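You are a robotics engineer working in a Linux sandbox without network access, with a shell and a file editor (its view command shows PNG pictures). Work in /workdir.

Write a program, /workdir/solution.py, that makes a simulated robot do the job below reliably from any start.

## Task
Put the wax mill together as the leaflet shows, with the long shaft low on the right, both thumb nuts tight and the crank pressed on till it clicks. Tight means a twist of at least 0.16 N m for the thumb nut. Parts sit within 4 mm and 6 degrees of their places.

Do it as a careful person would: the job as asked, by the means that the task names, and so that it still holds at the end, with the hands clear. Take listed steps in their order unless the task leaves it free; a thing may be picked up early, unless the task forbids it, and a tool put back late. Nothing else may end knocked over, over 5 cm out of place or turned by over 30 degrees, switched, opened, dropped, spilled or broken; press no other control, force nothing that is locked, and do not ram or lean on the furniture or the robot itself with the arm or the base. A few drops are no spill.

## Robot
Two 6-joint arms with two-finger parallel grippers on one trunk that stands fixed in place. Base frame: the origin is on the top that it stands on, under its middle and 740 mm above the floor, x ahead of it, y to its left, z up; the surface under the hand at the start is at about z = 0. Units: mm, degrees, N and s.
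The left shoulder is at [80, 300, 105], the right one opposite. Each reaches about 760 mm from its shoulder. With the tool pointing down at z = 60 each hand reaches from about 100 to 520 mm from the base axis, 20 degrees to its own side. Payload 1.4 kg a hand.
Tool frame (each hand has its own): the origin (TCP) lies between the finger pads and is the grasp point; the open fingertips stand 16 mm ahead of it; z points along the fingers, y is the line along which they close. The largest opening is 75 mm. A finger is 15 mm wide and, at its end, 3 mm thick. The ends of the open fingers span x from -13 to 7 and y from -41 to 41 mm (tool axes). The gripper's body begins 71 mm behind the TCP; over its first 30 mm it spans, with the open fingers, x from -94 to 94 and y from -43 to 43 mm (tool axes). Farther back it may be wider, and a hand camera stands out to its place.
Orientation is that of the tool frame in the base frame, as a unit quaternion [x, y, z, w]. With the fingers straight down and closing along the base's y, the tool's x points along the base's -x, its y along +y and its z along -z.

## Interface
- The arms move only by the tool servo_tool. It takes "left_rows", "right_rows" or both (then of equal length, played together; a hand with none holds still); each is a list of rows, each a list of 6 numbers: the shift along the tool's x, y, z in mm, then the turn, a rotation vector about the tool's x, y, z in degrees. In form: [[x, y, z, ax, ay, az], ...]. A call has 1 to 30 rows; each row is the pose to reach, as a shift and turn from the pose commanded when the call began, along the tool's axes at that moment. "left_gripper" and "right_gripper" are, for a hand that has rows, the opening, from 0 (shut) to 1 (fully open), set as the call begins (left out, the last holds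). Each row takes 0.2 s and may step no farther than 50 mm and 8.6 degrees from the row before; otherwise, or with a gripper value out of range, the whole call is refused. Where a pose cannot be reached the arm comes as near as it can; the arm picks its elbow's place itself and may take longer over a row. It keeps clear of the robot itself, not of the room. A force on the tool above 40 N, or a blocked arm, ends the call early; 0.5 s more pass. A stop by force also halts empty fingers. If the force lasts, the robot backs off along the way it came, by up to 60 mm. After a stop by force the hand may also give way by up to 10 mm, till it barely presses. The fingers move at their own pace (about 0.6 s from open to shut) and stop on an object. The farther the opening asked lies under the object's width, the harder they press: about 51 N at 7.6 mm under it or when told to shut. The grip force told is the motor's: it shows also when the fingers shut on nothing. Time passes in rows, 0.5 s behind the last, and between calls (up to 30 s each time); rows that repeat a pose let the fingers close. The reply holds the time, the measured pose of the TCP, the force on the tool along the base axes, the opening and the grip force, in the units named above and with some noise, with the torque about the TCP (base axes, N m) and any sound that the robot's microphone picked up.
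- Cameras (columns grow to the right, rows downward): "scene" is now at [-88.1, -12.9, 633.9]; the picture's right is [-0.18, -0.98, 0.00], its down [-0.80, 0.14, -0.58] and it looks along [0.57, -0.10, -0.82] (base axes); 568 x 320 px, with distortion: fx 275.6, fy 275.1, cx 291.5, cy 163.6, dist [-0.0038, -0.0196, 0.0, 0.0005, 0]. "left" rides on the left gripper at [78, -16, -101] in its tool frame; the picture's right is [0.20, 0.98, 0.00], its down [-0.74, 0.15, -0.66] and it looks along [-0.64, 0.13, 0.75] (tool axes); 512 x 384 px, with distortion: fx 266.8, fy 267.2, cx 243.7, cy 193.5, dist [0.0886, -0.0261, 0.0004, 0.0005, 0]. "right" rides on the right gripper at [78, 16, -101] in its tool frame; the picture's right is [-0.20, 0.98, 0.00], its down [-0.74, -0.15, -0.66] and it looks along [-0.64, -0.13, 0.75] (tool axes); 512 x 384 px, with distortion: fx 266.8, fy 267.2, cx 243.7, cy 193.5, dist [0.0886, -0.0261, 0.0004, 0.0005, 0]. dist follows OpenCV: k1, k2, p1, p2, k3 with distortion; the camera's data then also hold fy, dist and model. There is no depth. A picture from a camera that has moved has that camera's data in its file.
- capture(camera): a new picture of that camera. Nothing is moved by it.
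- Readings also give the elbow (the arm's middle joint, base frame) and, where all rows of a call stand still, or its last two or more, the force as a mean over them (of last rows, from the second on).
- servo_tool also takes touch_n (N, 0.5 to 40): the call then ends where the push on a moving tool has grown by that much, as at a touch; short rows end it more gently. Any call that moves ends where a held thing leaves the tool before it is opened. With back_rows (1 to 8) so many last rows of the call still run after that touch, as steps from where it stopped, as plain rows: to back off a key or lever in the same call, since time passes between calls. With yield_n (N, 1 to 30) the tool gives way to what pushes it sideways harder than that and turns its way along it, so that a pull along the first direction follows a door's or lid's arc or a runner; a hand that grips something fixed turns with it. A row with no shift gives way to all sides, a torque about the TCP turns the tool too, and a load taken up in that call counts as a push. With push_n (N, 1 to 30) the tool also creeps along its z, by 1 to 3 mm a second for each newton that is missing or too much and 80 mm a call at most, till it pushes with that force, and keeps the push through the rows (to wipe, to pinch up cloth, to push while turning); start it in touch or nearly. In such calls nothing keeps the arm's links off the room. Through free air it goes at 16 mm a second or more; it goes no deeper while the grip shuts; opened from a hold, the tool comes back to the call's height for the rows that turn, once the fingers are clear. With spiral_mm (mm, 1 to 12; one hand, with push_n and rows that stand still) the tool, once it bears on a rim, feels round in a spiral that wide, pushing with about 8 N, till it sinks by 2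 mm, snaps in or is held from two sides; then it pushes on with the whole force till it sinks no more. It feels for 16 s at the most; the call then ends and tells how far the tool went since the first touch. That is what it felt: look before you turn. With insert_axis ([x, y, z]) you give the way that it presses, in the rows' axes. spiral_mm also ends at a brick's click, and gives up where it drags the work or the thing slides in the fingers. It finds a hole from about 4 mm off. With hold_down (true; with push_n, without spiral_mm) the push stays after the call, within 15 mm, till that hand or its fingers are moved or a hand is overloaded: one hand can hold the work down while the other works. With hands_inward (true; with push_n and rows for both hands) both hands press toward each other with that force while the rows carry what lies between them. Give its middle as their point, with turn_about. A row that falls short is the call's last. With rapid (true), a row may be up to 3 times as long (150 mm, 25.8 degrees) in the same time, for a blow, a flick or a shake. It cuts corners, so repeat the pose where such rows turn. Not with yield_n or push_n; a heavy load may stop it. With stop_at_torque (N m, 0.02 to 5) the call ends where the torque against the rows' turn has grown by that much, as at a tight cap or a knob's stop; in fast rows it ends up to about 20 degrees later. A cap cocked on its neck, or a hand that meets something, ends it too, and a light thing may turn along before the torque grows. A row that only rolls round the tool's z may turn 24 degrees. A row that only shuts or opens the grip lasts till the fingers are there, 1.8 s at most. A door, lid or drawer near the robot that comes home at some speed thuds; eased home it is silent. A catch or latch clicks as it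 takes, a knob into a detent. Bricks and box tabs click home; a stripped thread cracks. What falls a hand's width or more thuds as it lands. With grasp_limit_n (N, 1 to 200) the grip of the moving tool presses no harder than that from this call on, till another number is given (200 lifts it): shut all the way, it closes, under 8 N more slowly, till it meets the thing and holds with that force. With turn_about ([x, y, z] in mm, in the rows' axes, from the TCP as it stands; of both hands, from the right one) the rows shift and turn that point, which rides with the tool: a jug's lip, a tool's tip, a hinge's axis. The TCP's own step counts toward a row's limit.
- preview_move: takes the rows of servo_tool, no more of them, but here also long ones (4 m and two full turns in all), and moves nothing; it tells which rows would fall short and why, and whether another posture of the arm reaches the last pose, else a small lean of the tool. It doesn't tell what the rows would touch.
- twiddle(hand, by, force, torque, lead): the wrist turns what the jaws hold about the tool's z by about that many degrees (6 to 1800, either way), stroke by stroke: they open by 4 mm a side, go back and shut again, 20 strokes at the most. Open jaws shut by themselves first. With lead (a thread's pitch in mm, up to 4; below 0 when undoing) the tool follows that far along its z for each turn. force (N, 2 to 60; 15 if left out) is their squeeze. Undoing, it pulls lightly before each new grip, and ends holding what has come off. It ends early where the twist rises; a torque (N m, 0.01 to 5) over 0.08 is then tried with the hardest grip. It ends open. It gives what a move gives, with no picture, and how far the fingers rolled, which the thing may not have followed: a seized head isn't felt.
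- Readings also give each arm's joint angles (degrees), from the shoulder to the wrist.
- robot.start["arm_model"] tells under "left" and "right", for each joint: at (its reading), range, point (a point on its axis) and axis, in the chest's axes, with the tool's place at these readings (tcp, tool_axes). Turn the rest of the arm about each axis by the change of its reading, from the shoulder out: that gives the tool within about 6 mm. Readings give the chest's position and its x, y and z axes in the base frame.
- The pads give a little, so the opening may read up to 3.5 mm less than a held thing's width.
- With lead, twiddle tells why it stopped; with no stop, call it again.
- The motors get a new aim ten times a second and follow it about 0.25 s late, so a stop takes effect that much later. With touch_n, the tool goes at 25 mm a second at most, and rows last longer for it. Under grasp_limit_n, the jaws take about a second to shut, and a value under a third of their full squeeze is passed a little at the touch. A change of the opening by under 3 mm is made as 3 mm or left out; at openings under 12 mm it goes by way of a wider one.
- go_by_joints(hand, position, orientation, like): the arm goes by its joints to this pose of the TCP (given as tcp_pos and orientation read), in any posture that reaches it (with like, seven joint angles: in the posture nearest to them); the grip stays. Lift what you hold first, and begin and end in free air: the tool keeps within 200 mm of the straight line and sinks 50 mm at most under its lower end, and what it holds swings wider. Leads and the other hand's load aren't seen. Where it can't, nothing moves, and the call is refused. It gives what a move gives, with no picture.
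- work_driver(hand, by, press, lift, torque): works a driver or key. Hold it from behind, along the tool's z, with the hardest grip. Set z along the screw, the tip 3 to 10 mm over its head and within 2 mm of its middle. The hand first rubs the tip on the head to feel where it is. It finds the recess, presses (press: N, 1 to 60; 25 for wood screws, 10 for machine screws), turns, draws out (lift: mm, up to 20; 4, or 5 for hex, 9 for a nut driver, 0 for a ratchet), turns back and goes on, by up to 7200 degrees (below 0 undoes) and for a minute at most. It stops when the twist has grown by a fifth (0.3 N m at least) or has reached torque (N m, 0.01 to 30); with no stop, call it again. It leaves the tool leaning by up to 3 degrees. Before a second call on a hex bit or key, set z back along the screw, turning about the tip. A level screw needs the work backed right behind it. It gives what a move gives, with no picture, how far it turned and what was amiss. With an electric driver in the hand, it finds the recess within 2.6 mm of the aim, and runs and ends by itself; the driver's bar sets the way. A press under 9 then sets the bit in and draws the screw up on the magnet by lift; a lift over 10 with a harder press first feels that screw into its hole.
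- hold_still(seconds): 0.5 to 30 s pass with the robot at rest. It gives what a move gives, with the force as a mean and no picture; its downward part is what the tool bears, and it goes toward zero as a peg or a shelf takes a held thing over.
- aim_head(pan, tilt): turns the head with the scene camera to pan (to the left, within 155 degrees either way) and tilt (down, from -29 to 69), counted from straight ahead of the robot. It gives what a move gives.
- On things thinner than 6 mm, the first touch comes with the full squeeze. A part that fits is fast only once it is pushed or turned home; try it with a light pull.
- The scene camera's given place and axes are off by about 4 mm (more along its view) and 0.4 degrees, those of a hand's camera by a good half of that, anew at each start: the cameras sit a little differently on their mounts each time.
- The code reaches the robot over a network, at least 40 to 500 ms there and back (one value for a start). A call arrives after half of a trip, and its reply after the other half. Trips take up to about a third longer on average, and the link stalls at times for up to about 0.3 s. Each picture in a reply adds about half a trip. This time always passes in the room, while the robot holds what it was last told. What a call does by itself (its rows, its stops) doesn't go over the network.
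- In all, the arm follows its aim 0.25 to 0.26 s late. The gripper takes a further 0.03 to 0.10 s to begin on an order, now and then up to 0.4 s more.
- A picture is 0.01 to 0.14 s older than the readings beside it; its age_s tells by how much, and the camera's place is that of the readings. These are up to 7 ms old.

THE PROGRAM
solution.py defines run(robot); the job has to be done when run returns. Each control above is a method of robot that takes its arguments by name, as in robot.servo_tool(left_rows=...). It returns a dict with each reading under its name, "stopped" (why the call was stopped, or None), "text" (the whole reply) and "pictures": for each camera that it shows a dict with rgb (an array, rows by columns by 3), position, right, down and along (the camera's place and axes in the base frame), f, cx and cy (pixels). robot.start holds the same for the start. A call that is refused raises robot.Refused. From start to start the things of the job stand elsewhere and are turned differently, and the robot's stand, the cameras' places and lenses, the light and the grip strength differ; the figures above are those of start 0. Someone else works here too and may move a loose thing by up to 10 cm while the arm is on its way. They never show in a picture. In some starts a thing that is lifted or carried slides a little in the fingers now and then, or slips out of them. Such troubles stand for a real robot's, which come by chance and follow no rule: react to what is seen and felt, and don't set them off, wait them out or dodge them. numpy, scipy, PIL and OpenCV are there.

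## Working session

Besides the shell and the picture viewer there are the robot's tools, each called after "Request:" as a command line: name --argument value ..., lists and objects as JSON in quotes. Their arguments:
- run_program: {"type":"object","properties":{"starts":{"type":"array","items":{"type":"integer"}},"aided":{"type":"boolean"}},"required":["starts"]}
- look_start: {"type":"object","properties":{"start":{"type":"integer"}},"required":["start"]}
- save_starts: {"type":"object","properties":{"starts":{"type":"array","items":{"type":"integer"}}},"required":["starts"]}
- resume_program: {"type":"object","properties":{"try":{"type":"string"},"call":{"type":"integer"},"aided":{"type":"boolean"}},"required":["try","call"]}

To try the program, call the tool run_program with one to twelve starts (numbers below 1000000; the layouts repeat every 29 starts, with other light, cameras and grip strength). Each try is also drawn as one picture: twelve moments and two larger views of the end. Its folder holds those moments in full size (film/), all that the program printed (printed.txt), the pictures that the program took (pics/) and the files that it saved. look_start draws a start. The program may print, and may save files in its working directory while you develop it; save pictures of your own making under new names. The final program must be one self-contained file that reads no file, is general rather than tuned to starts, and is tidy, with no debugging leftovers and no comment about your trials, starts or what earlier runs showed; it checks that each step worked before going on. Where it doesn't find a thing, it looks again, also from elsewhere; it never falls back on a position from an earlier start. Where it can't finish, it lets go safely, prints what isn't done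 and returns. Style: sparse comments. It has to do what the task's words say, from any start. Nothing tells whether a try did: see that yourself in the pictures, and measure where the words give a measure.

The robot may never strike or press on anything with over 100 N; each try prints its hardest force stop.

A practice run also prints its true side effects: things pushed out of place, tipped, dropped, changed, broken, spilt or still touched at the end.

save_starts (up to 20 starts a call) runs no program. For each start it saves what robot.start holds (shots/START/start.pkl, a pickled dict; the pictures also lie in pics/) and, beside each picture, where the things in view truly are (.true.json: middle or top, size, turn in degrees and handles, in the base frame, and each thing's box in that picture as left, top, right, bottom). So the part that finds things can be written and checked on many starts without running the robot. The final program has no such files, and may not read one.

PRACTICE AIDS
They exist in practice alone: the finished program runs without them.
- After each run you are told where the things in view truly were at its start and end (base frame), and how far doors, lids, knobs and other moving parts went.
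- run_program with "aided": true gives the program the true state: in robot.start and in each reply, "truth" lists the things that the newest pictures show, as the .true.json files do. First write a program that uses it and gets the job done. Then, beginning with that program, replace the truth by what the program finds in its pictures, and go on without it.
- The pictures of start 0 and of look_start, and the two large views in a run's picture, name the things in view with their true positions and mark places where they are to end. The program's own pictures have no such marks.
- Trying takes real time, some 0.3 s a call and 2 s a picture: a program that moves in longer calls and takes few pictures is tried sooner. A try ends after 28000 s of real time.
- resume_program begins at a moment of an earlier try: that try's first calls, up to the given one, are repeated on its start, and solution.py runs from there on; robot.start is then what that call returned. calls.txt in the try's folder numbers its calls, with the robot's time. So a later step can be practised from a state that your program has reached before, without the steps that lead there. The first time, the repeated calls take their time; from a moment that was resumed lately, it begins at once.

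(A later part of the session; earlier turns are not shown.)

```bash
cd /workdir && ls && wc -l src/*.py && cat build.sh && cat src/k_job.py
```

```text
build.sh
dev
pics
py
runs
shots
solution.py
src
start0
tmp
   101 src/a_geom.py
   105 src/b_shape.py
   148 src/c_parts.py
   207 src/d_vision.py
    53 src/e_arm.py
   234 src/f_world.py
   236 src/g_motion.py
   331 src/h_plan.py
   266 src/i_find.py
   205 src/j_hands.py
   442 src/k_job.py
  2328 total
#!/bin/bash
# builds the single file; with "dev" installs the harness stub instead
cd /workdir
if [ "$1" = dev ]; then
printf "import sys; sys.path[:0]=['/workdir/dev']\nfrom harness import *\ndef run(robot): main(robot)\n" > solution.py
else
python3 - <<'P'
import glob,re
t=''.join(re.sub(r'^from [a-k]_\w+ import \*\n','',open(f).read()) for f in sorted(glob.glob('src/[a-k]_*.py')))
open('tmp/built.py','w').write(t)
P
[ "$1" = only ] || cp tmp/built.py solution.py
python3 -m pyflakes tmp/built.py 2>/dev/null; wc -l tmp/built.py; awk 'length>125{print FILENAME": "FNR}' tmp/built.py
fi
from j_hands import *


# ---------------------------------------------------------------- the job

STEPS = [("trough", 1), ("long", 1), ("short", 1), ("block", 1), ("block", -1), ("bridge", 1),
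         ("nut", 1), ("nut", -1), ("board", 1), ("crank", 1)]
STROKE, THREAD_PITCH = 100, 1.25
TIGHT, TIGHT_ENOUGH = 0.33, 0.24
FEATHER_GRIP, LIGHT_GRIP, FIRM_GRIP = 8, 15, 45
HANDLE, HUB_Y, FINGERTIP = np.array([HANDLE_X, -46, 0]), SHOULDER_Y - 24, np.array([-3.5, 0, 15])


def seat(kind, side):
    """Where a part belongs in the mill."""
    at = dict(trough=(0, 0, BASE_TOP), long=(0, 0, SHAFT_Z), short=(0, 0, SHAFT_Z + 44),
              block=(0, side * CHEEK_Y, BLOCK_Z), bridge=(0, 0, BRIDGE_Z), board=(PIN_X, 0, BRACKET_TOP),
              nut=(side * STUD_X, side * CHEEK_Y, NUT_Z), crank=(0, SHOULDER_Y, SHAFT_Z))
    return pose(at[kind], rot(EY * 90 * (kind == "crank")))


class Job(Handler):
    def survey(self):
        self.search("frame")
        if not self.of_kind("frame"):
            raise Trouble("the frame was not found")
        for arm in self.arms:
            self.calibrate(arm)
        self.find_all()

    def find_all(self):
        for kind in COUNT:
            if kind in self.missing():
                self.search(kind)

    def miss(self, thing, side):
        """A part's shift and turn from its seat, in the mill's axes."""
        S, P = seat(thing.kind, side), inv(self.frame.T) @ self.place(thing)
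        if thing.kind in (*ROUND, "crank"):
            axis = ROUND.get(thing.kind, EY)
            return np.r_[(P - S)[:3, 3], np.degrees(np.cross(axis, P[:3, :3] @ axis))]
        return min((untwist(inv(S) @ P @ turn) for turn in SYMMETRIES[thing.kind]), key=lambda d: norm(d[3:]))

    def sits(self, thing, side):
        miss = self.miss(thing, side) / (1 + 0.15 * thing.refits)
        if thing.kind in (*IN_CRADLE, "trough"):
            miss[1] /= 2
        return norm(miss[:3]) < 3.3 and norm(miss[3:]) < 4.5

    def look_from_afar(self, thing):
        """Looks at a part in the mill from a good place; tells whether it is there, or None if it is hidden."""
        place = self.vantage(self.arms, sample_points(thing, thing.T), lambda along: 3 * np.abs(along[:, 2] + 0.55),
                             (170, 220, 270), [thing])
        if place:
            view = self.look_from(place)
            self.observe(view, self.frame)
            turns = spins(1, np.arange(30, 360, 30)) if thing.kind == "crank" else []
            return self.track([view], thing, SHAKES, rivals=[(thing.T @ T, spread([1, 2, 1, 1, 12, 1])) for T in turns])[0]

    def choose(self, kind, side):
        """A part of a kind that is not yet fitted; one that was lost over its seat is sought there first."""
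        home = self.frame.T @ seat(kind, side)
        if kind in self.missing() and norm((self.last_seen.get(kind, np.zeros(3)) - home[:3, 3])[:2]) < 40:
            thing = Thing(kind, home)
            self.attach(thing, home, [1] * 6)
            if self.look_from_afar(thing):
                self.things.append(thing)
                thing.placed = self.sits(thing, side) and kind != "nut"
        if all(t.fitted for t in self.of_kind(kind)):
            self.search(kind)
        loose = [t for t in self.of_kind(kind) if not t.fitted]
        if not loose:
            raise Trouble(f"the {kind} was not found")
        return max(loose, key=lambda t: (lowest(kind, t.T) > 4, side * t.T[1, 3]))

    def fetch(self, thing, side):
        """Takes a part so that it can be fitted, laying it down in between where that is needed."""
        for _ in range(6):
            self.pick(thing, side)
            thing.plan = self.plan(thing, side)
            if thing.plan.approach.frame:
                return thing.plan.approach
            self.lay_down(thing, thing.plan.approach)
        raise Trouble(f"the {thing.kind} could not be taken the right way")

    # ------------------------------------------------------------ parts that are set in

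    def shortfall(self, thing, approach):
        return (approach.way[2] - self.place(thing))[:3, 3] @ approach.direction

    def nudge(self, thing, approach, advance):
        """Moves the command on along the way, against what the part is seen to be off its line, and out of a jam."""
        arm, P, goal, way = thing.hand, self.place(thing), approach.way[2], approach.direction
        off = (goal - P)[:3, 3] - way * self.shortfall(thing, approach)
        turn = np.degrees(np.cross(P[:3, 1], goal[:3, 1])) if thing.kind == "crank" else rotvec(goal @ inv(P))
        across = arm.force - way * (arm.force @ way)
        give = 0.45 * across * (1 - 5 / max(norm(across), 5)) * (thing.kind != "crank")
        aim = shifted(turned(arm.true(arm.aim), 0.8 * turn, P[:3, 3]), 0.5 * off + give + advance * way)
        stopped = self.press(arm, aim, aim, step=max(3, advance / 4))["stopped"]
        self.inspect(arm, True)
        return stopped

    def lower(self, thing, approach, short):
        """Leads a part along the last stretch, by short steps while it may catch on a rim; tells what is left."""
        arm, length = thing.hand, norm((approach.way[2] - approach.way[1])[:3, 3])
        left, stalls = self.shortfall(thing, approach), 0
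        for _ in range(12):
            if left < 1.2 or stalls > (0 if left < min(short, 6) - 0.5 else 2):
                break
            step = min(left + 2.5 + 2 * stalls, 6.5 if length - left < (13 if thing.kind == "block" else 8) else 11 if stalls else 30)
            self.nudge(thing, approach, step - (arm.true(arm.aim) - arm.true())[:3, 3] @ approach.direction)
            before, left = left, self.shortfall(thing, approach)
            stalls = stalls + 1 if before - left < 1.5 else 0
        return left

    def feel_round(self, thing, approach):
        arm = thing.hand
        self.grip(arm, None, push_n=8, spiral_mm=4, insert_axis=(approach.direction @ arm.true()[:3, :3]).tolist())
        arm.aim = arm.read
        self.inspect(arm, True)

    def insert(self, thing, approach, short):
        for attempt in range(4):
            left = self.lower(thing, approach, short)
            if left > short and attempt % 2:
                self.feel_round(thing, approach)
                left = self.lower(thing, approach, short)
            if left <= short:
                return
            self.press(thing.hand, pose(-2 * approach.direction) @ approach.way[1] @ inv(thing.T))
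            self.align(thing, approach, 1)
        raise Trouble(f"the {thing.kind} did not go in")

    def set_in(self, thing, approach):
        self.insert(thing, approach, 6 if thing.kind in IN_CRADLE else 3)
        thing.placed = True
        self.let_go(thing, approach.exits)

    def check_seat(self, thing, side, arm):
        """Makes sure that a part which was let go sits in its place."""
        home = self.frame.T @ pose(EY * self.miss(thing, side)[1]) @ seat(thing.kind, side)
        self.attach(thing, home, [1] * 6)
        if arm and any(self.track(self.look_at_mill(arm), thing, SHAKES)) and self.sits(thing, side):
            return
        self.attach(thing, home, [1] * 6)
        self.expect(thing)
        if not self.sits(thing, side):
            thing.placed, thing.refits = False, thing.refits + 1
            raise Trouble(f"the {thing.kind} does not sit in its place")

    def expect(self, thing):
        if self.look_from_afar(thing) is False:
            self.upset(thing)
            self.forget(thing)
            raise Trouble(f"the {thing.kind} has left its place")

    # ------------------------------------------------------------ nuts

    def stroke(self, thing, height, first, last, step=8):
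        """The tool's poses as it turns a nut at a height from one angle to another."""
        start = thing.plan.approach.stops[2].copy()
        start[2, 3] = height
        angles = np.linspace(first, last, int(abs(last - first) / step) + 2)
        return self.frame.T @ start @ spins(2, -angles) @ (inv(thing.T) if thing.hand else thing.grasp.T)

    def stroke_angle(self, thing):
        return -yaw_of(thing.plan.arm.true() @ inv(self.stroke(thing, NUT_Z, 0, 0)[0]))

    def start_nut(self, thing, approach):
        """Turns a nut onto its stud and keeps hold of it until a light pull shows that the thread has caught."""
        arm = thing.hand
        for _ in range(4):
            self.press(arm, self.stroke(thing, STUD_TOP - 3, 0, 0)[0], step=2)
            self.play(arm, self.stroke(thing, STUD_TOP - 3, 0, STROKE), pressing=True)
            self.inspect(arm, True)
            if self.caught(thing):
                thing.placed = True
                return self.loose_hold(thing)
            self.play(arm, self.stroke(thing, STUD_TOP + 4, STROKE, 0))
            self.align(thing, approach, 1)
        raise Trouble("the nut did not catch the thread")

    def caught(self, thing):
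        arm, low = thing.hand, thing.hand.true()
        self.press(arm, pose(7 * EZ) @ low)
        if arm.true()[2, 3] - low[2, 3] < 3.5:
            self.press(arm, low)
            return True
        return False

    def tighten(self, thing, side, arm):
        """Runs a nut down in a light grip, then turns it in a firm one until two strokes in a row meet the torque."""
        home = self.frame.T @ seat("nut", side)
        self.attach(thing, pose(EZ * max(self.miss(thing, side)[2], 0)) @ home, [0.3, 0.3, 1, 0.2, 0.2, 0.1])
        if not arm:
            arm = thing.plan.arm
            self.go(arm, self.stroke(thing, thing.T[2, 3], 0, 0)[0] @ STANDOFF, thing.grasp.opening)
            self.look_at_mill(arm)
            self.straight(arm, self.stroke(thing, thing.T[2, 3], 0, 0)[0], step=12)
            self.settle(arm, self.stroke(thing, thing.T[2, 3], 0, 0)[0], 1.2)
        stops = 0
        for count in range(45):
            above = max(self.miss(thing, side)[2], 0)
            self.reach_back(arm, thing, NUT_Z + above, count % 3 == 0)
            firm = above < 1.5 or count > 18
            self.grip(arm, 0, grasp_limit_n=HARDEST if count > 30 else FIRM_GRIP if firm else LIGHT_GRIP)
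            if abs(arm.opening - thing.grasp.width) > 4:
                self.grip(arm, 44)
                self.upset(thing)
                self.forget(thing)
                raise Trouble("the nut is not on its stud")
            torque = firm and (TIGHT_ENOUGH if count > 30 else TIGHT)
            stopped = self.turn_nut(arm, thing, NUT_Z + above - 0.5, torque, stops and count <= 30) and above < 3
            stops = stops + 1 if stopped and (not stops or self.stroke_angle(thing) < 50) else int(stopped)
            if stops == 2:
                self.wring(arm, thing)
                return self.leave(arm, thing, thing.plan.approach.exits)
        raise Trouble("the nut did not get tight")

    def wring(self, arm, thing):
        """A stop springs back, so the twist is built up once more by small steps."""
        for _ in range(7):
            if arm.torque[2] < TIGHT:
                self.press(arm, turned(arm.true(arm.aim), -2 * EZ, thing.T[:3, 3]))

    def reach_back(self, arm, thing, height, look):
        arm.way_out = [arm.true() @ STANDOFF]
        self.run_free(arm, [arm.true(between(arm.read, arm.aim, 0.5))] * 3
                      + list(self.stroke(thing, height, self.stroke_angle(thing), 0)), opening=44, pressing=True)
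        arm.way_out = [arm.true() @ STANDOFF]
        if look:
            self.track(self.look_at_mill(arm), thing, [spread([0.1, 0.1, 1, 0.1, 0.1, 0])])

    def turn_nut(self, arm, thing, height, torque, slow):
        """One stroke; tells whether the torque stopped it."""
        poses = self.stroke(thing, height, 0, 48, 2.5) if slow else self.stroke(thing, height, 0, STROKE)
        reply = self.play(arm, poses[1:], pressing=True, **dict(stop_at_torque=torque) if torque else {})
        thing.T = shifted(thing.T, -EZ * THREAD_PITCH * self.stroke_angle(thing) / 360 * (height > NUT_Z - 0.5))
        return bool(reply["stopped"]) and "torque" in reply["stopped"]

    # ------------------------------------------------------------ crank

    def slip_on(self, thing, approach):
        """Slips the crank onto the shaft as far as a light push on its handle takes it."""
        arm, self.clicks = thing.hand, 0
        self.insert(thing, approach, 9)
        for _ in range(8):
            if self.clicks or -arm.force @ approach.direction > 13 or self.nudge(thing, approach, 4):
                break
        self.relax(arm)
        self.inspect(arm, True)
        thing.placed = True
        self.let_go(thing, approach.exits)

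    def way_to_hub(self, thing):
        """An arm and the poses, in the mill's axes, that lead its shut fingertips onto the crank's hub."""
        yaw, pitch = box(range(45, 136, 15), range(45, 71, 5), [0]).T[:2]
        tips = np.array([pose(R=tool_axes(*angles)) @ pose(-FINGERTIP) for angles in zip(yaw, pitch)])
        ways = np.array([pose((0, HUB_Y + y, SHAFT_Z + 2)) for y in (-45, -9, 8)]) @ tips[:, None]
        tools = self.frame.T @ ways
        room = np.array([backward(arm.base, tools)[1].min(1) for arm in self.arms])
        costs = abs(yaw - 90) / 30 + abs(pitch - 55) / 10 + 60 / np.maximum(room, 1)
        costs = np.where(room > 4, costs + [shunning(arm, tools[:, 1]) + 0 * yaw for arm in self.arms], np.inf)

        def crowded(a, k):
            arm = self.arms[a]
            return crowding(min(self.slack(arm, tools[k], 0, self.obstacles(arm, [thing])),
                                self.slack(arm, tools[k, :2], 0, [(thing.shape, thing.T)])))

        if best := best_of(costs, crowded, 80)[0]:
            return self.arms[best[0]], ways[best[1]]
        raise Trouble("the crank's hub is out of reach")

    def press_home(self, thing):
        """Pushes on the hub, harder step by step, until it clicks; returns the arm that did it."""
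        arm, way = self.way_to_hub(thing)
        self.attempt = arm, self.frame.T @ way[1]
        self.go(arm, self.frame.T @ way[0], 0)
        self.look_at_mill(arm)
        far, near, _ = self.frame.T @ way
        arm.way_out, along = [far], self.frame.T[:3, 1]
        self.straight(arm, near, step=12)
        self.settle(arm, near, 1.2, 2)
        for _ in range(20):
            tip = apply(arm.true(), FINGERTIP)
            off = apply(near, FINGERTIP) - tip
            if self.clicks or -arm.force @ along > 33 or norm(np.cross(off, along)) > 9:
                break
            aim = turned(arm.true(arm.aim), 0.6 * rotvec(near @ inv(arm.true())), tip)
            aim = shifted(aim, off - along * (off @ along) + 5 * along)
            if self.press(arm, aim, aim)["stopped"]:
                break
        self.relax(arm)
        self.withdraw(arm)
        return arm

    def spin(self, thing):
        """The turn that would bring the crank's arm straight down."""
        x, _, z = (inv(self.frame.T) @ thing.T)[:3, 0]
        return np.degrees(np.arctan2(x, -z))

    def on_shaft(self, thing, spin, play):
        return self.frame.T @ pose(EY * play) @ seat("crank", 1) @ spins(1, -spin)

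    def winding(self, thing, angle):
        """An arm and the tool's poses that take the handle round by an angle and draw the shaft back; else None."""
        shares, play = np.linspace(0, 1, int(abs(angle) / 7) + 2), self.miss(thing, 1)[1]
        cranks = np.array([self.on_shaft(thing, self.spin(thing) - angle * share, play - np.clip(play, 0, 3) * share)
                           for share in shares])
        pitch, first, last = box(range(15, 66, 10), range(-60, 61, 15), range(-60, 61, 15)).T
        leans = np.array([pose(R=tool_axes(90, lean)) for lean in pitch])
        ways = self.frame.T @ spins(1, first[:, None] + np.outer(last - first, shares)) @ leans[:, None]
        ways[..., :3, 3] = cranks[:, :3] @ np.r_[HANDLE, 1] - 9 * ways[..., :3, 2]
        ways = np.concatenate([ways[:, :1] @ STANDOFF, ways, ways[:, -1:] @ STANDOFF], 1)
        room = np.array([backward(arm.base, ways)[1].min(1) for arm in self.arms])
        costs = (abs(first) + abs(last) + abs(last - first - angle) + 2 * abs(pitch - 35)) / 60 + 30 / np.maximum(room, 1)
        costs = np.where(room > 3, costs + [shunning(arm, ways[:, 1]) + 0 * pitch for arm in self.arms], np.inf)

        def crowded(a, k):
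            arm, way, least = self.arms[a], ways[k], 3.0
            checks = [(way[-2:], 36, [(CRANK_ARM, cranks[-1])]), (way[:2], 44, [(CRANK_ARM, cranks[0])])]
            checks += [([T], 30, [(CRANK_ARM, C)]) for T, C in zip(way[1:-1:3], cranks[::3])]
            others = self.obstacles(arm, [thing]) + self.zones(arm, way[-2])
            for stops, opening, bodies in [(way[-2:], 36, others), *checks, (way, 40, others)]:
                if least > 0.7:
                    least = min(least, self.slack(arm, stops, opening, bodies))
            return crowding(least, 0.7)

        if best := best_of(costs, crowded, 300)[0]:
            return self.arms[best[0]], ways[best[1]]

    def wind(self, thing, arm, way):
        """Takes the handle round; it rolls in the light grip."""
        self.attempt = arm, way[1]
        if norm(untwist(inv(way[0]) @ arm.true())) > 3:
            self.go(arm, way[0], 44)
        way = inv(self.frame.T) @ way
        self.look_at_mill(arm)
        way = self.frame.T @ way
        arm.way_out = [way[0]]
        self.straight(arm, way[1], step=12, opening=44)
        self.grip(arm, 0, grasp_limit_n=FEATHER_GRIP)
        arm.way_out = []
        self.play(arm, [*way[2:-1], way[-2]], pressing=True)
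        arm.way_out = [arm.true() @ STANDOFF]
        self.settle(arm, way[-2], 1.2, 2)
        self.relax(arm)
        self.grip(arm, 36)
        self.withdraw(arm)

    def hang(self, thing, side, arm):
        """Presses the crank home and turns it until its arm hangs down."""
        spin = self.spin(thing)
        for count in range(-1, 7):
            self.attach(thing, self.on_shaft(thing, spin, np.clip(self.miss(thing, side)[1], -3, 3)), [0.7] * 6)
            doubts = [spread([0.3, 2, 0.3, 0.3, turn, 0.3]) for turn in (3, 12)]
            if not (arm and any(self.track(self.look_at_mill(arm), thing, doubts, 0.4))):
                self.expect(thing)
            spin = self.spin(thing)
            if not self.clicks:
                arm = self.press_home(thing)
                if not self.clicks:
                    raise Trouble("the crank did not click")
                continue
            if abs(spin) < 2 + count / 2:
                return
            for angle in (spin, spin / 2, spin - 360 * np.sign(spin)):
                if found := self.winding(thing, angle):
                    arm, spin = found[0], spin - angle
                    self.wind(thing, *found)
                    break
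            else:
                break
        raise Trouble("the crank does not hang down")

    # ------------------------------------------------------------ the order of work

    def fit(self, kind, side):
        begin = dict(nut=self.start_nut, crank=self.slip_on).get(kind, self.set_in)
        complete = dict(nut=self.tighten, crank=self.hang).get(kind, self.check_seat)
        thing, arm = self.choose(kind, side), None
        if thing.refits and not thing.placed:
            thing.placed, thing.refits = self.sits(thing, side), thing.refits + 1
        if not thing.placed:
            approach = self.fetch(thing, side)
            arm = thing.hand
            self.bring(thing, approach)
            begin(thing, approach)
        complete(thing, side, arm)
        self.attach(thing, thing.T, [0.7] * 6)
        thing.fitted = True

    def recover(self):
        """Gets both hands free and into the open."""
        for arm in self.arms:
            if not arm.load and arm.squeeze > 3 and arm.opening > 1:
                self.grip(arm, arm.opening + 12)
            try:
                self.withdraw(arm)
            except Trouble:
                if thing := arm.load:
                    approach = thing.plan.approach
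                    thing.placed = bool(approach.frame) and norm((self.place(thing) - approach.way[2])[:3, 3]) < 12
                    self.let_go(thing, BACK_OUT)
            if arm.load:
                self.lay_down(arm.load, self.plan(arm.load, 1, stopover=True).approach)

    def persist(self, step, *arguments):
        """Tries a step until it works, shunning what failed; now and then the loose parts are sought anew."""
        for attempt in range(10):
            self.attempt = None
            try:
                self.recover()
                if attempt % 4 == 3 and arguments:
                    for thing in [t for t in self.things if t.kind in TAKEN and lowest(t.kind, t.T) < 4]:
                        self.forget(thing)
                    self.find_all()
                step(*arguments)
                return True
            except (Trouble, np.linalg.LinAlgError) as trouble:
                self.report(trouble)
                if self.attempt:
                    self.attempt[0].shunned.append(self.attempt[1])
        return False

    def report(self, trouble):
        print(f"Trying again: {trouble}.")

    def work(self):
        done = 0
        if self.persist(self.survey):
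            while done < len(STEPS) and self.persist(self.fit, *STEPS[done]):
                done += 1
        self.persist(lambda: [self.park(arm) for arm in self.arms])
        print("Not done: " + ", ".join(kind for kind, _ in STEPS[done:]) if STEPS[done:] else "The mill is assembled.")


TAKEN = {kind for kind, _ in STEPS}


def run(robot):
    Job(robot).work()
```

```bash
cd /workdir && cat src/g_motion.py src/j_hands.py
```

```text
from f_world import *


# ---------------------------------------------------------------- moving the arms

class Trouble(Exception):
    """A step did not go as it should."""


@functools.cache
def skin(shape, step):
    return shape.skin(step)


def hand_points(arm, opening, fine=True):
    """Points on the hand, each with the room that it needs: in fine work more, the farther it is from the tips."""
    X = [apply(T, skin(shape, 6 if fine else 18)) for shape, T in fingers(opening)]
    X = np.vstack(X + [skin(HAND[arm.hand], 10 if fine else 24)])
    return X, 1 + fine * np.clip((15 - X[:, 2]) / 45, 0, 2)


def clearance(arm, q, points, bodies, within=25.0):
    """How many times the room that hand and forearm need is free, for each posture."""
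    tool, links = forward(arm.base, q)
    parts = [(tool, points[0]), (links[:, 1], skin(LINKS[1], 35)), (links[:, 2], skin(LINKS[2], 30))]
    X = np.concatenate([T[:, :3, :3] @ P.T + T[:, :3, 3:] for T, P in parts], 2)
    columns = np.hstack(X)
    d, low, high = np.minimum(columns[2], within), columns.min(1), columns.max(1)
    for shape, T in bodies:
        corners = T[:3, :3] @ shape.corners.T + T[:3, 3:]
        first, last = corners.min(1) - within, corners.max(1) + within
        if (first < high).all() and (last > low).all() and len(near := in_box(columns, first, last)):
            d[near] = np.minimum(d[near], shape.distance((columns[:, near].T - T[:3, 3]) @ T[:3, :3], within))
    d, n = d.reshape(len(q), -1), len(points[0])
    own = links[:, 0, :3, :3].swapaxes(1, 2) @ (X[:, :, :n:4] - links[:, 0, :3, 3:])
    own = LINKS[0].distance(np.hstack(own).T, within + 10).reshape(len(q), -1).min(1) - 10
    return np.minimum((d[:, :n] / points[1]).min(1), np.minimum(d[:, n:].min(1) - 2, own) / points[1].max())


def cheapest(costs, count):
    """The indices of the least finite costs, in order."""
    order = np.argsort(costs, None)[:count]
    return zip(*np.unravel_index(order[np.isfinite(costs.ravel()[order])], costs.shape))


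def lines(poses, step, turn=7.0):
    """The poses after the first, joined by straight steps."""
    way = []
    for A, B in zip(poses, poses[1:]):
        n = int(max(norm(B[:3, 3] - A[:3, 3]) / step, norm(rotvec(B @ inv(A))) / turn) - 1e-6) + 1
        way += [between(A, B, k / n) for k in range(1, n + 1)]
    return way


def joint_lines(stops, step):
    return np.vstack([stops[:1]] + [np.linspace(a, b, int(norm((b - a) * JOINT_WORTH) / step) + 2)[1:]
                                    for a, b in zip(stops, stops[1:])])


JOINT_WORTH = np.array([7.0, 7, 6, 4.5, 4.5, 3.5])


class Mover(World):
    def __init__(self, robot):
        super().__init__(robot.start)
        self.robot, self.random, self.clicks = robot, np.random.default_rng(0), 0

    def call(self, control, **arguments):
        try:
            reply = getattr(self.robot, control)(**arguments)
        except self.robot.Refused as refusal:
            raise Trouble(str(refusal))
        self.clicks += any(sound in reply["text"].partition("heard")[2] for sound in ("click", "snap"))
        for arm in self.arms:
            before = arm.read
            arm.take_readings(reply)
            self.travelled(arm, norm(untwist(inv(before) @ arm.read) * [1, 1, 1, 4, 4, 4]))
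            if arm.load and (arm.opening < max(arm.load.grasp.width - 6, 0.4) or "left the tool" in reply["text"]):
                kind, arm.aim = arm.load.kind, arm.read
                self.forget(arm.load)
                raise Trouble(f"the {kind} slipped out of the fingers")
        return reply

    def look(self, eye):
        return self.shot(eye, self.robot.capture(camera=eye.hand)["pictures"][eye.hand])

    def other(self, arm):
        return self.arms[arm is self.arms[0]]

    def obstacles(self, arm, but=(), parked=True):
        things = [(t.shape, self.place(t)) for t in self.things if t.hand is not arm and t not in but]
        return things + self.fixtures + self.other(arm).bodies(self.other(arm).parked if parked else None)

    def zones(self, arm, tool):
        """Where the robot, going by its readings, will not let a hand come when it is near a pose."""
        T = tool @ inv(arm.as_read(tool))
        return [(FOOT_ZONE, T @ flat(*a.base)) for a in self.arms if norm(a.base - tool[:2, 3]) < 330]

    def play(self, arm, poses, opening=None, pressing=False, **options):
        """Runs the tool through true poses and returns the last reply.

        Unless the tool is pressing, its command counts as reached, so that the arm's droop is made up for."""
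        if not pressing:
            arm.aim = arm.read
        if opening is not None:
            options[arm.hand + "_gripper"] = float(np.clip(opening / 75, 0, 1))
        aims = lines([arm.aim] + [arm.as_read(T) for T in poses], 48, 8.4)
        for k in range(0, len(aims), 30):
            rows = [untwist(inv(arm.aim) @ T).tolist() for T in aims[k:k + 30]]
            reply = self.call("servo_tool", **{arm.hand + "_rows": rows}, **options)
            arm.aim = aims[k:k + 30][-1]
            if reply["stopped"] or "out of reach" in reply["text"]:
                arm.aim = arm.read
                reply["stopped"] = reply["stopped"] or "out of reach"
                break
        return reply

    def run_free(self, arm, poses, **options):
        reply = self.play(arm, poses, **options)
        if reply["stopped"]:
            raise Trouble(f"the {arm.hand} arm was stopped: {reply['stopped']}")

    def straight(self, arm, *stops, step=20.0, **options):
        self.run_free(arm, lines([arm.true(), *stops], step), **options)

    def settle(self, arm, T, within=0.7, tries=3):
        for _ in range(tries):
            if norm(untwist(inv(T) @ arm.true()) * [1, 1, 1, 1.3, 1.3, 1.3]) < within:
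                break
            self.straight(arm, T)

    def swaying_ways(self, arm, ends, wide, n=200):
        """Random ways between two postures, with their costs."""
        size = self.random.uniform(0.1, 1, (n, 1, 1)) * wide
        sway = self.random.normal(size=(n, 2, 6)) * [22, 16, 16, 22, 18, 22] + [0, -28, -8, 22, 0, 0]
        along = np.sort(self.random.uniform(-0.2, 1.2, (n, 2, 1)), 1).clip(0, 1)
        via = np.clip(ends[0] + along * (ends[1] - ends[0]) + size * sway, JOINT_LOW + 4, JOINT_HIGH - 4)
        via[::2, 1] = via[::2, 0]
        via[0] = ends[0]
        stops = np.concatenate([np.tile(ends[0], (n, 1, 1)), via, np.tile(ends[1], (n, 1, 1))], 1)
        tool = forward(arm.base, via)[0]
        cost = norm(np.diff(stops, axis=1) * JOINT_WORTH, axis=2).sum(1) + tool[..., 2, 3].max(1) * bool(arm.load)
        usable = backward(arm.base, tool)[1].min(1) > 2
        usable[0] = True
        return stops, np.where(usable, cost, np.inf)

    def low_ways(self, arm, ends, n=2500):
        """Random ways on which a held part stays level and low, so that a slip does little harm, with their costs."""
        kind, draw = arm.load.kind, self.random
        held = arm.load.T @ pose(middle(kind))
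        A, B = forward(arm.base, ends)[0] @ held
        half = B[2, 3] - lowest(kind, B @ pose(-middle(kind)))
        cruise = half + draw.choice([42, 42, 66, 66, 90, 140, 210], (n, 1))

        def ramp(p):
            xy = p[:2] + draw.uniform(-1, 1, (n, 2)) * (240 if p[2] > half + 60 else 20)
            top = np.maximum(cruise, p[2] + draw.uniform(0, 30, (n, 1)))
            return [np.tile(p, (n, 1)), np.c_[xy, top], np.c_[xy, cruise]]

        leaving, arriving = ramp(A[:3, 3]), ramp(B[:3, 3])
        bend = (leaving[2] + arriving[2]) / 2 + draw.normal(size=(n, 3)) * [170, 170, 0] * draw.uniform(0, 1, (n, 1))
        X = ndimage.zoom(np.stack([*leaving, bend, *arriving[::-1]], 1), (1, 19 / 7, 1), order=1, mode="nearest")
        steps = norm(np.diff(X, axis=1, prepend=X[:, :1]), axis=2)
        done = np.cumsum(steps, 1) / steps.sum(1, keepdims=True)
        share = np.clip(done / draw.uniform(0.5, 1, (n, 1)), 0, 1) ** draw.uniform(0.7, 2, (n, 1))
        swing = rotvec(B @ inv(A))
        swing = swing * (1 - 360 / (norm(swing) + 1e-9) * (norm(swing) > 120) * draw.integers(2, size=(n, 1, 1)))
        T = np.tile(np.eye(4), (*share.shape, 1, 1))
        R = Rotation.from_rotvec((share[..., None] * swing).reshape(-1, 3), degrees=True).as_matrix()
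        T[..., :3, :3], T[..., :3, 3] = R.reshape(*share.shape, 3, 3) @ A[:3, :3], X
        stops, room = backward(arm.base, T @ inv(held))
        risk = np.clip((X[..., 2] - half - 42) / 12, 0, 6) + np.maximum(190 - X[..., 0], 0) / 25
        risk += 6 * (np.abs(X - self.frame.T[:3, 3])[..., :2] < (90, 130)).all(-1)
        moves = np.diff(stops, axis=1)
        cost = (steps * risk).sum(1) + norm(moves * JOINT_WORTH, axis=2).sum(1) / 2
        usable = (room.min(1) > min(3, room[0, [0, -1]].min() - 0.5)) & (np.abs(moves).max((1, 2)) < 50)
        return stops, np.where(usable, cost, np.inf)

    def route(self, arm, goal, opening):
        """Postures on a short, free way."""
        bodies = self.obstacles(arm, parked=False) + [(FOOT_ZONE, flat(*a.base)) for a in self.arms]
        X, room = hand_points(arm, opening, False)
        if arm.load:
            held = apply(arm.load.T, skin(arm.load.shape, 16))
            X, room = np.r_[X, held], np.r_[room, np.ones(len(held))]
        ends = np.array([arm.joints(), goal])
        tight = clearance(arm, ends, (X, room), bodies)

        def free(q, margin):
            away = norm((q[:, None] - ends) * JOINT_WORTH, axis=2)
            return clearance(arm, q, (X, room), bodies) > np.minimum((tight - 1.5 + away / 12).min(1), margin)

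        for margin, wide in ((11, None), (20, 0.5), (20, 1), (14, 1.6), (8, 1.2))[not arm.load:]:
            ways, costs = self.swaying_ways(arm, ends, wide) if wide else self.low_ways(arm, ends)
            ways = ways[np.argsort(costs)[:np.isfinite(costs).sum()]]
            for batch in np.split(ways, [4, *range(40, len(ways), 80)]):
                for j in sorted(range(ways.shape[1] - 2, 0, -1), key=lambda j: j % 6):
                    batch = batch[free(batch[:, j], margin)] if len(batch) else batch
                for stops in batch:
                    q = joint_lines(stops, 12)
                    if free(q[::5], margin).all() and free(q, margin).all():
                        return stops
        raise Trouble(f"no free way for the {arm.hand} arm")

    def travel(self, arm, T, opening=None):
        goal, room = backward(arm.base, T)
        arm.watching = False
        if room < 0:
            raise Trouble("a pose is out of reach")
        q = joint_lines(self.route(arm, goal, max(arm.opening, opening or 0)), 3)
        tool = forward(arm.base, q)[0]
        turn = np.degrees(norm(np.diff(tool[:, :3, :3], axis=0), axis=(1, 2)) / np.sqrt(2))
        pace = np.max([norm(np.diff(tool[:, :3, 3], axis=0), axis=1) / (22 if arm.load else 42), turn / 7.6,
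                       np.abs(np.diff(q, axis=0)).max(1) / 10], 0)
        done = np.r_[0, np.cumsum(pace + 1e-6)]
        marks = np.r_[0.35, np.linspace(1, done[-1] - 0.9, int(done[-1])), done[-1] - 0.3] if done[-1] > 3 else []
        q = np.array([np.interp([*marks, done[-1]], done, joint) for joint in q.T]).T
        self.run_free(arm, forward(arm.base, q)[0], opening=opening)

    def withdraw(self, arm):
        """Leaves a narrow place by the way that was noted for it."""
        stops, arm.way_out = arm.way_out, []
        if stops:
            self.straight(arm, *stops, step=15)

    def park(self, arm):
        if np.abs(arm.joints() - arm.parked).max() > 6:
            self.travel(arm, forward(arm.base, arm.parked)[0])

    def go(self, arm, T, opening=None):
        """Travels to a pose once the other arm is out of the way."""
        self.park(self.other(arm))
        self.travel(arm, T, opening)

    def grip(self, arm, opening, **options):
        return self.play(arm, [arm.true(arm.aim)], opening, pressing=True, **options)
from i_find import *


# ---------------------------------------------------------------- taking and leaving parts

# How far a part may have moved in the fingers (across, between them, downward) or in the mill: hardly, a little, much.
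SLIPS = [(0.3, 0.1, 0.3, 0.2, 0.5, 0.2), (1.5, 0.5, 3, 1.2, 5, 1.2), (3, 1, 9, 2.5, 14, 2.5)]
SHAKES = [spread([shift] * 3 + [turn] * 3) for shift, turn in ((0.5, 0.6), (2.5, 4), (6, 9))]
HARDEST = 200


def sample_points(thing, T, count=8):
    X = skin(thing.shape, 12)
    return apply(T, X[np.linspace(0, len(X) - 1, count).astype(int)])


class Handler(Finder):
    def calibrate(self, arm):
        """Learns the arm's errors from the frame, seen from several sides, and the camera's from the fingers."""
        tips, seen = Thing("tips", np.eye(4)), 0
        tips.hand = arm
        self.assume(tips, spread([0.4, 0.4, 0.4, 0.1, 0.1, 0.1]))
        for x, y, z in ((0.6, 0.5, -0.6), (0.1, 0.75, -0.65), (0.8, 0.2, -0.55), (0.4, 0.4, -0.8), (0.5, 0.7, -0.5)):
            place = self.vantage([arm], apply(self.frame.T, [(0, 0, 90)]),
                                 lambda along: 8 * norm(along - (x, -arm.side * y, z), axis=1), (260, 300), [self.frame])
            view = self.look_from(place)
            m = self.match(view, tips, [])
            if m["share"] > 0.33:
                self.accept(m)
            seen += self.observe(view, self.frame)
            self.scan(view)
            if seen == 3:
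                break
        if seen < 2:
            self.forget(self.frame)
            raise Trouble(f"the {arm.hand} camera does not show the frame where it should be")

    def look_at_mill(self, arm):
        """Pictures by a hand and, if it keeps watch, by the other one."""
        views = [self.look(eye) for eye in (arm, self.other(arm)) if eye is arm or eye.watching]
        for view in views:
            for thing in [self.frame] + [t for t in self.of_kind("bridge") if t.fitted]:
                self.observe(view, thing)
        return views

    def confirm(self, arm, thing, close):
        """Looks at a part that is to be taken and follows it if it lies elsewhere."""
        view, T, kind = self.look_at_mill(arm)[0], thing.T, thing.kind
        if lowest(kind, T) > 4 and not thing.tumbled:
            if self.track([view], thing, SHAKES[:2 if kind in IN_CRADLE else 3])[0] is not False:
                return
        else:
            places = [] if close else [P for cover, _, P in self.spot(view, kind, thing.tumbled, thing) if cover > 0.3]
            places = sorted(places, key=lambda P: norm((P - T)[:3, 3]))
            rivals = [(P, planar(P, 4, 5)) for P in places[:1] if norm((P - T)[:3, 3]) < 130]
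            doubts = [planar(T, 0.5, 1), planar(T, 4 if close else 12, 12)] + SHAKES[2:] * thing.tumbled
            for least in (0.45, 0.3):
                if self.track([view], thing, doubts, least, rivals)[0]:
                    return
                self.loosen(arm, 9 * np.diag(REST_SIGMA ** 2), REST)
        self.refuted.append((kind, apply(T, middle(kind))))
        self.forget(thing)
        raise Trouble(f"the {kind} is not where it was")

    def stays(self, arm, thing, turn, close):
        """Whether a look shows a part so near to its known pose that the planned grasp still serves."""
        before = thing.T @ turn
        self.confirm(arm, thing, close)
        change = untwist(inv(before) @ thing.T @ turn)
        return norm(change[:3]) < (7 if close else 15) and norm(change[3:]) < 15

    def pick(self, thing, side):
        for _ in range(4):
            plan = thing.plan = self.plan(thing, side)
            arm, grasp, turn = plan.arm, plan.grasp, inv(thing.T) @ plan.picked
            self.attempt = arm, plan.picked @ grasp.T
            self.go(arm, plan.picked @ grasp.T @ STANDOFF, grasp.opening)
            if self.stays(arm, thing, turn, close=False):
                tool = thing.T @ turn @ grasp.T
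                arm.way_out = [tool @ STANDOFF]
                self.straight(arm, tool @ pose(-14 * EZ), tool @ pose(-1.5 * EZ), step=14)
                if self.stays(arm, thing, turn, close=True):
                    self.settle(arm, thing.T @ turn @ grasp.T, 1.5, 1)
                    self.close_on(arm, thing, turn, grasp)
                    self.attempt = None
                    return
                self.withdraw(arm)
        raise Trouble(f"the {thing.kind} did not stay put")

    def close_on(self, arm, thing, turn, grasp):
        self.grip(arm, 0, grasp_limit_n=HARDEST)
        if not max(grasp.width - 4.5, 0.4) < arm.opening < grasp.width + 3:
            self.grip(arm, grasp.opening)
            self.upset(thing)
            self.loosen(thing, planar(thing.T, 4, 8))
            raise Trouble(f"the fingers did not close on the {thing.kind}")
        off = untwist(inv(arm.true()) @ thing.T @ turn @ grasp.T) * [1, 0, 1, 0, 1, 0]
        arm.way_out = self.lifts(thing.kind, thing.T, arm.true())
        thing.T, thing.hand, thing.grasp, arm.load = twist(off) @ inv(grasp.T), arm, grasp, thing
        squaring = spread([0, 0, 0, 0, 0, 0.7 * grasp.skew], pose(apply(grasp.T, 8 * EZ)))
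        self.assume(thing, spread([1.5, 0.5, 1.5, 1, 2, 1], inv(thing.T)) + squaring)
        self.withdraw(arm)
        self.inspect(arm)

    def inspect(self, arm, pressing=False):
        """Looks at the mill and at what a hand holds."""
        thing, tool = arm.load, arm.true()
        pads = inv(thing.T) @ pose(8 * EZ, rot(EY * np.degrees(np.arctan2(-tool[2, 0], -tool[2, 2]))))
        doubts = [spread(sigmas, pads) + spread([0, 0, 0, 0, 1.5 * sigmas[4] * (thing.kind == "crank"), 0],
                                                pose(HANDLE_X * EX)) for sigmas in SLIPS]
        self.loosen(arm, np.diag(REST_SIGMA ** 2) * (1 if pressing else 0.1), REST)
        own, *watched = self.track(self.look_at_mill(arm), thing, doubts, 0.18)
        lost = own is False and not any(watched) or thing.kind in ("board", "bridge") and False in watched
        if lost and not pressing:
            self.upset(thing)
            raise Trouble(f"the {thing.kind} is no longer held as it was")

    def carry(self, thing, T, step=12.0):
        self.straight(thing.hand, T @ inv(thing.T), step=step)

    def align(self, thing, approach, k, within=0.7):
        """Brings a held part to one of the poses on its way, by sight."""
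        for tries in range(6):
            self.inspect(thing.hand)
            held = dataclasses.replace(thing.grasp, T=inv(thing.T))
            slid = norm(apply(thing.T @ thing.grasp.T, 8 * EZ) - 8 * EZ) > 12
            if slid or not np.isfinite(self.put_cost(thing.hand, thing, approach, held, -0.3)):
                raise Trouble(f"the {thing.kind} has slid in the fingers")
            miss = norm(untwist(inv(approach.way[k]) @ self.place(thing)) * [1, 1, 1, 0.5, 0.5, 0.5])
            if miss < within + 0.25 * tries:
                return
            self.carry(thing, approach.way[k])
        raise Trouble(f"the {thing.kind} could not be lined up")

    def post_watch(self, thing, approach):
        """Has the other hand's camera watch a held part, since that hides the mill from its own."""
        arm, other, tools = thing.hand, self.other(thing.hand), approach.way @ inv(thing.T)
        leaving = self.exit_from(arm, thing, tools[2], thing.grasp.release - 2, approach.exits)[1]
        own = (tools[1] @ arm.mount)[:3, 2]
        place = self.vantage([other], np.vstack([sample_points(thing, T, 6) for T in approach.way[1:3]]),
                             lambda along: 4 * np.abs(along @ own) + 3 * np.abs(along[:, 2] + 0.55),
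                             busy=backward(arm.base, np.array([tools[1], *tools, *leaving]))[0])
        if place:
            try:
                self.travel(*place, 75)
                other.watching = True
            except Trouble:
                other.shunned.append(place[1])
                if not arm.load:
                    raise
                self.park(other)

    def bring(self, thing, approach):
        """Takes a held part to where it is about to touch."""
        arm, first = thing.hand, approach.way[0] @ inv(thing.T)
        self.attempt = arm, approach.way[2] @ inv(thing.T)
        if norm((self.place(thing) - approach.way[1])[:2, 3]) < 20 and self.slack(
                arm, [arm.true(), first], arm.opening, self.obstacles(arm)) > 0.5:
            self.straight(arm, first, step=15)
        else:
            self.go(arm, first)
        self.post_watch(thing, approach)
        self.align(thing, approach, 0, 1.5 if thing.kind == "trough" else 3)
        arm.way_out = [arm.true()]
        self.carry(thing, approach.way[1])
        self.align(thing, approach, 1)
        arm.way_out.insert(0, arm.true())

    def press(self, arm, *stops, step=5.0, **options):
        """Leads the tool through poses, as far as it will go."""
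        return self.play(arm, lines([arm.true(arm.aim), *stops], step), pressing=True, **options)

    def relax(self, arm):
        self.press(arm, arm.true(between(arm.read, arm.aim, 0.15)))

    def loose_hold(self, thing):
        """Notes that a part no longer moves with the hand."""
        arm, T = thing.hand, self.place(thing)
        arm.load = None
        self.attach(thing, T, [1] * 6)

    def let_go(self, thing, exits):
        arm = thing.hand
        self.loose_hold(thing)
        self.leave(arm, thing, exits)

    def leave(self, arm, thing, exits):
        self.relax(arm)
        arm.way_out = self.exit_from(arm, thing, arm.true(), thing.grasp.release - 2, exits)[1]
        self.grip(arm, thing.grasp.release)
        self.withdraw(arm)

    def lay_down(self, thing, approach):
        arm = thing.hand
        self.attempt = arm, approach.way[2] @ inv(thing.T)
        self.go(arm, approach.way[0] @ inv(thing.T))
        self.inspect(arm, True)
        arm.way_out = [arm.true()]
        self.press(arm, shifted(arm.true(), -EZ * (lowest(thing.kind, self.place(thing)) + 3)), touch_n=20)
        self.let_go(thing, approach.exits)
        rest = on_table(thing.kind, thing.T)
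        if norm(rotvec(rest @ inv(thing.T))) > 20:
            self.upset(thing)
        self.lay(thing, rest, 4, 5)
        self.attempt = None
```

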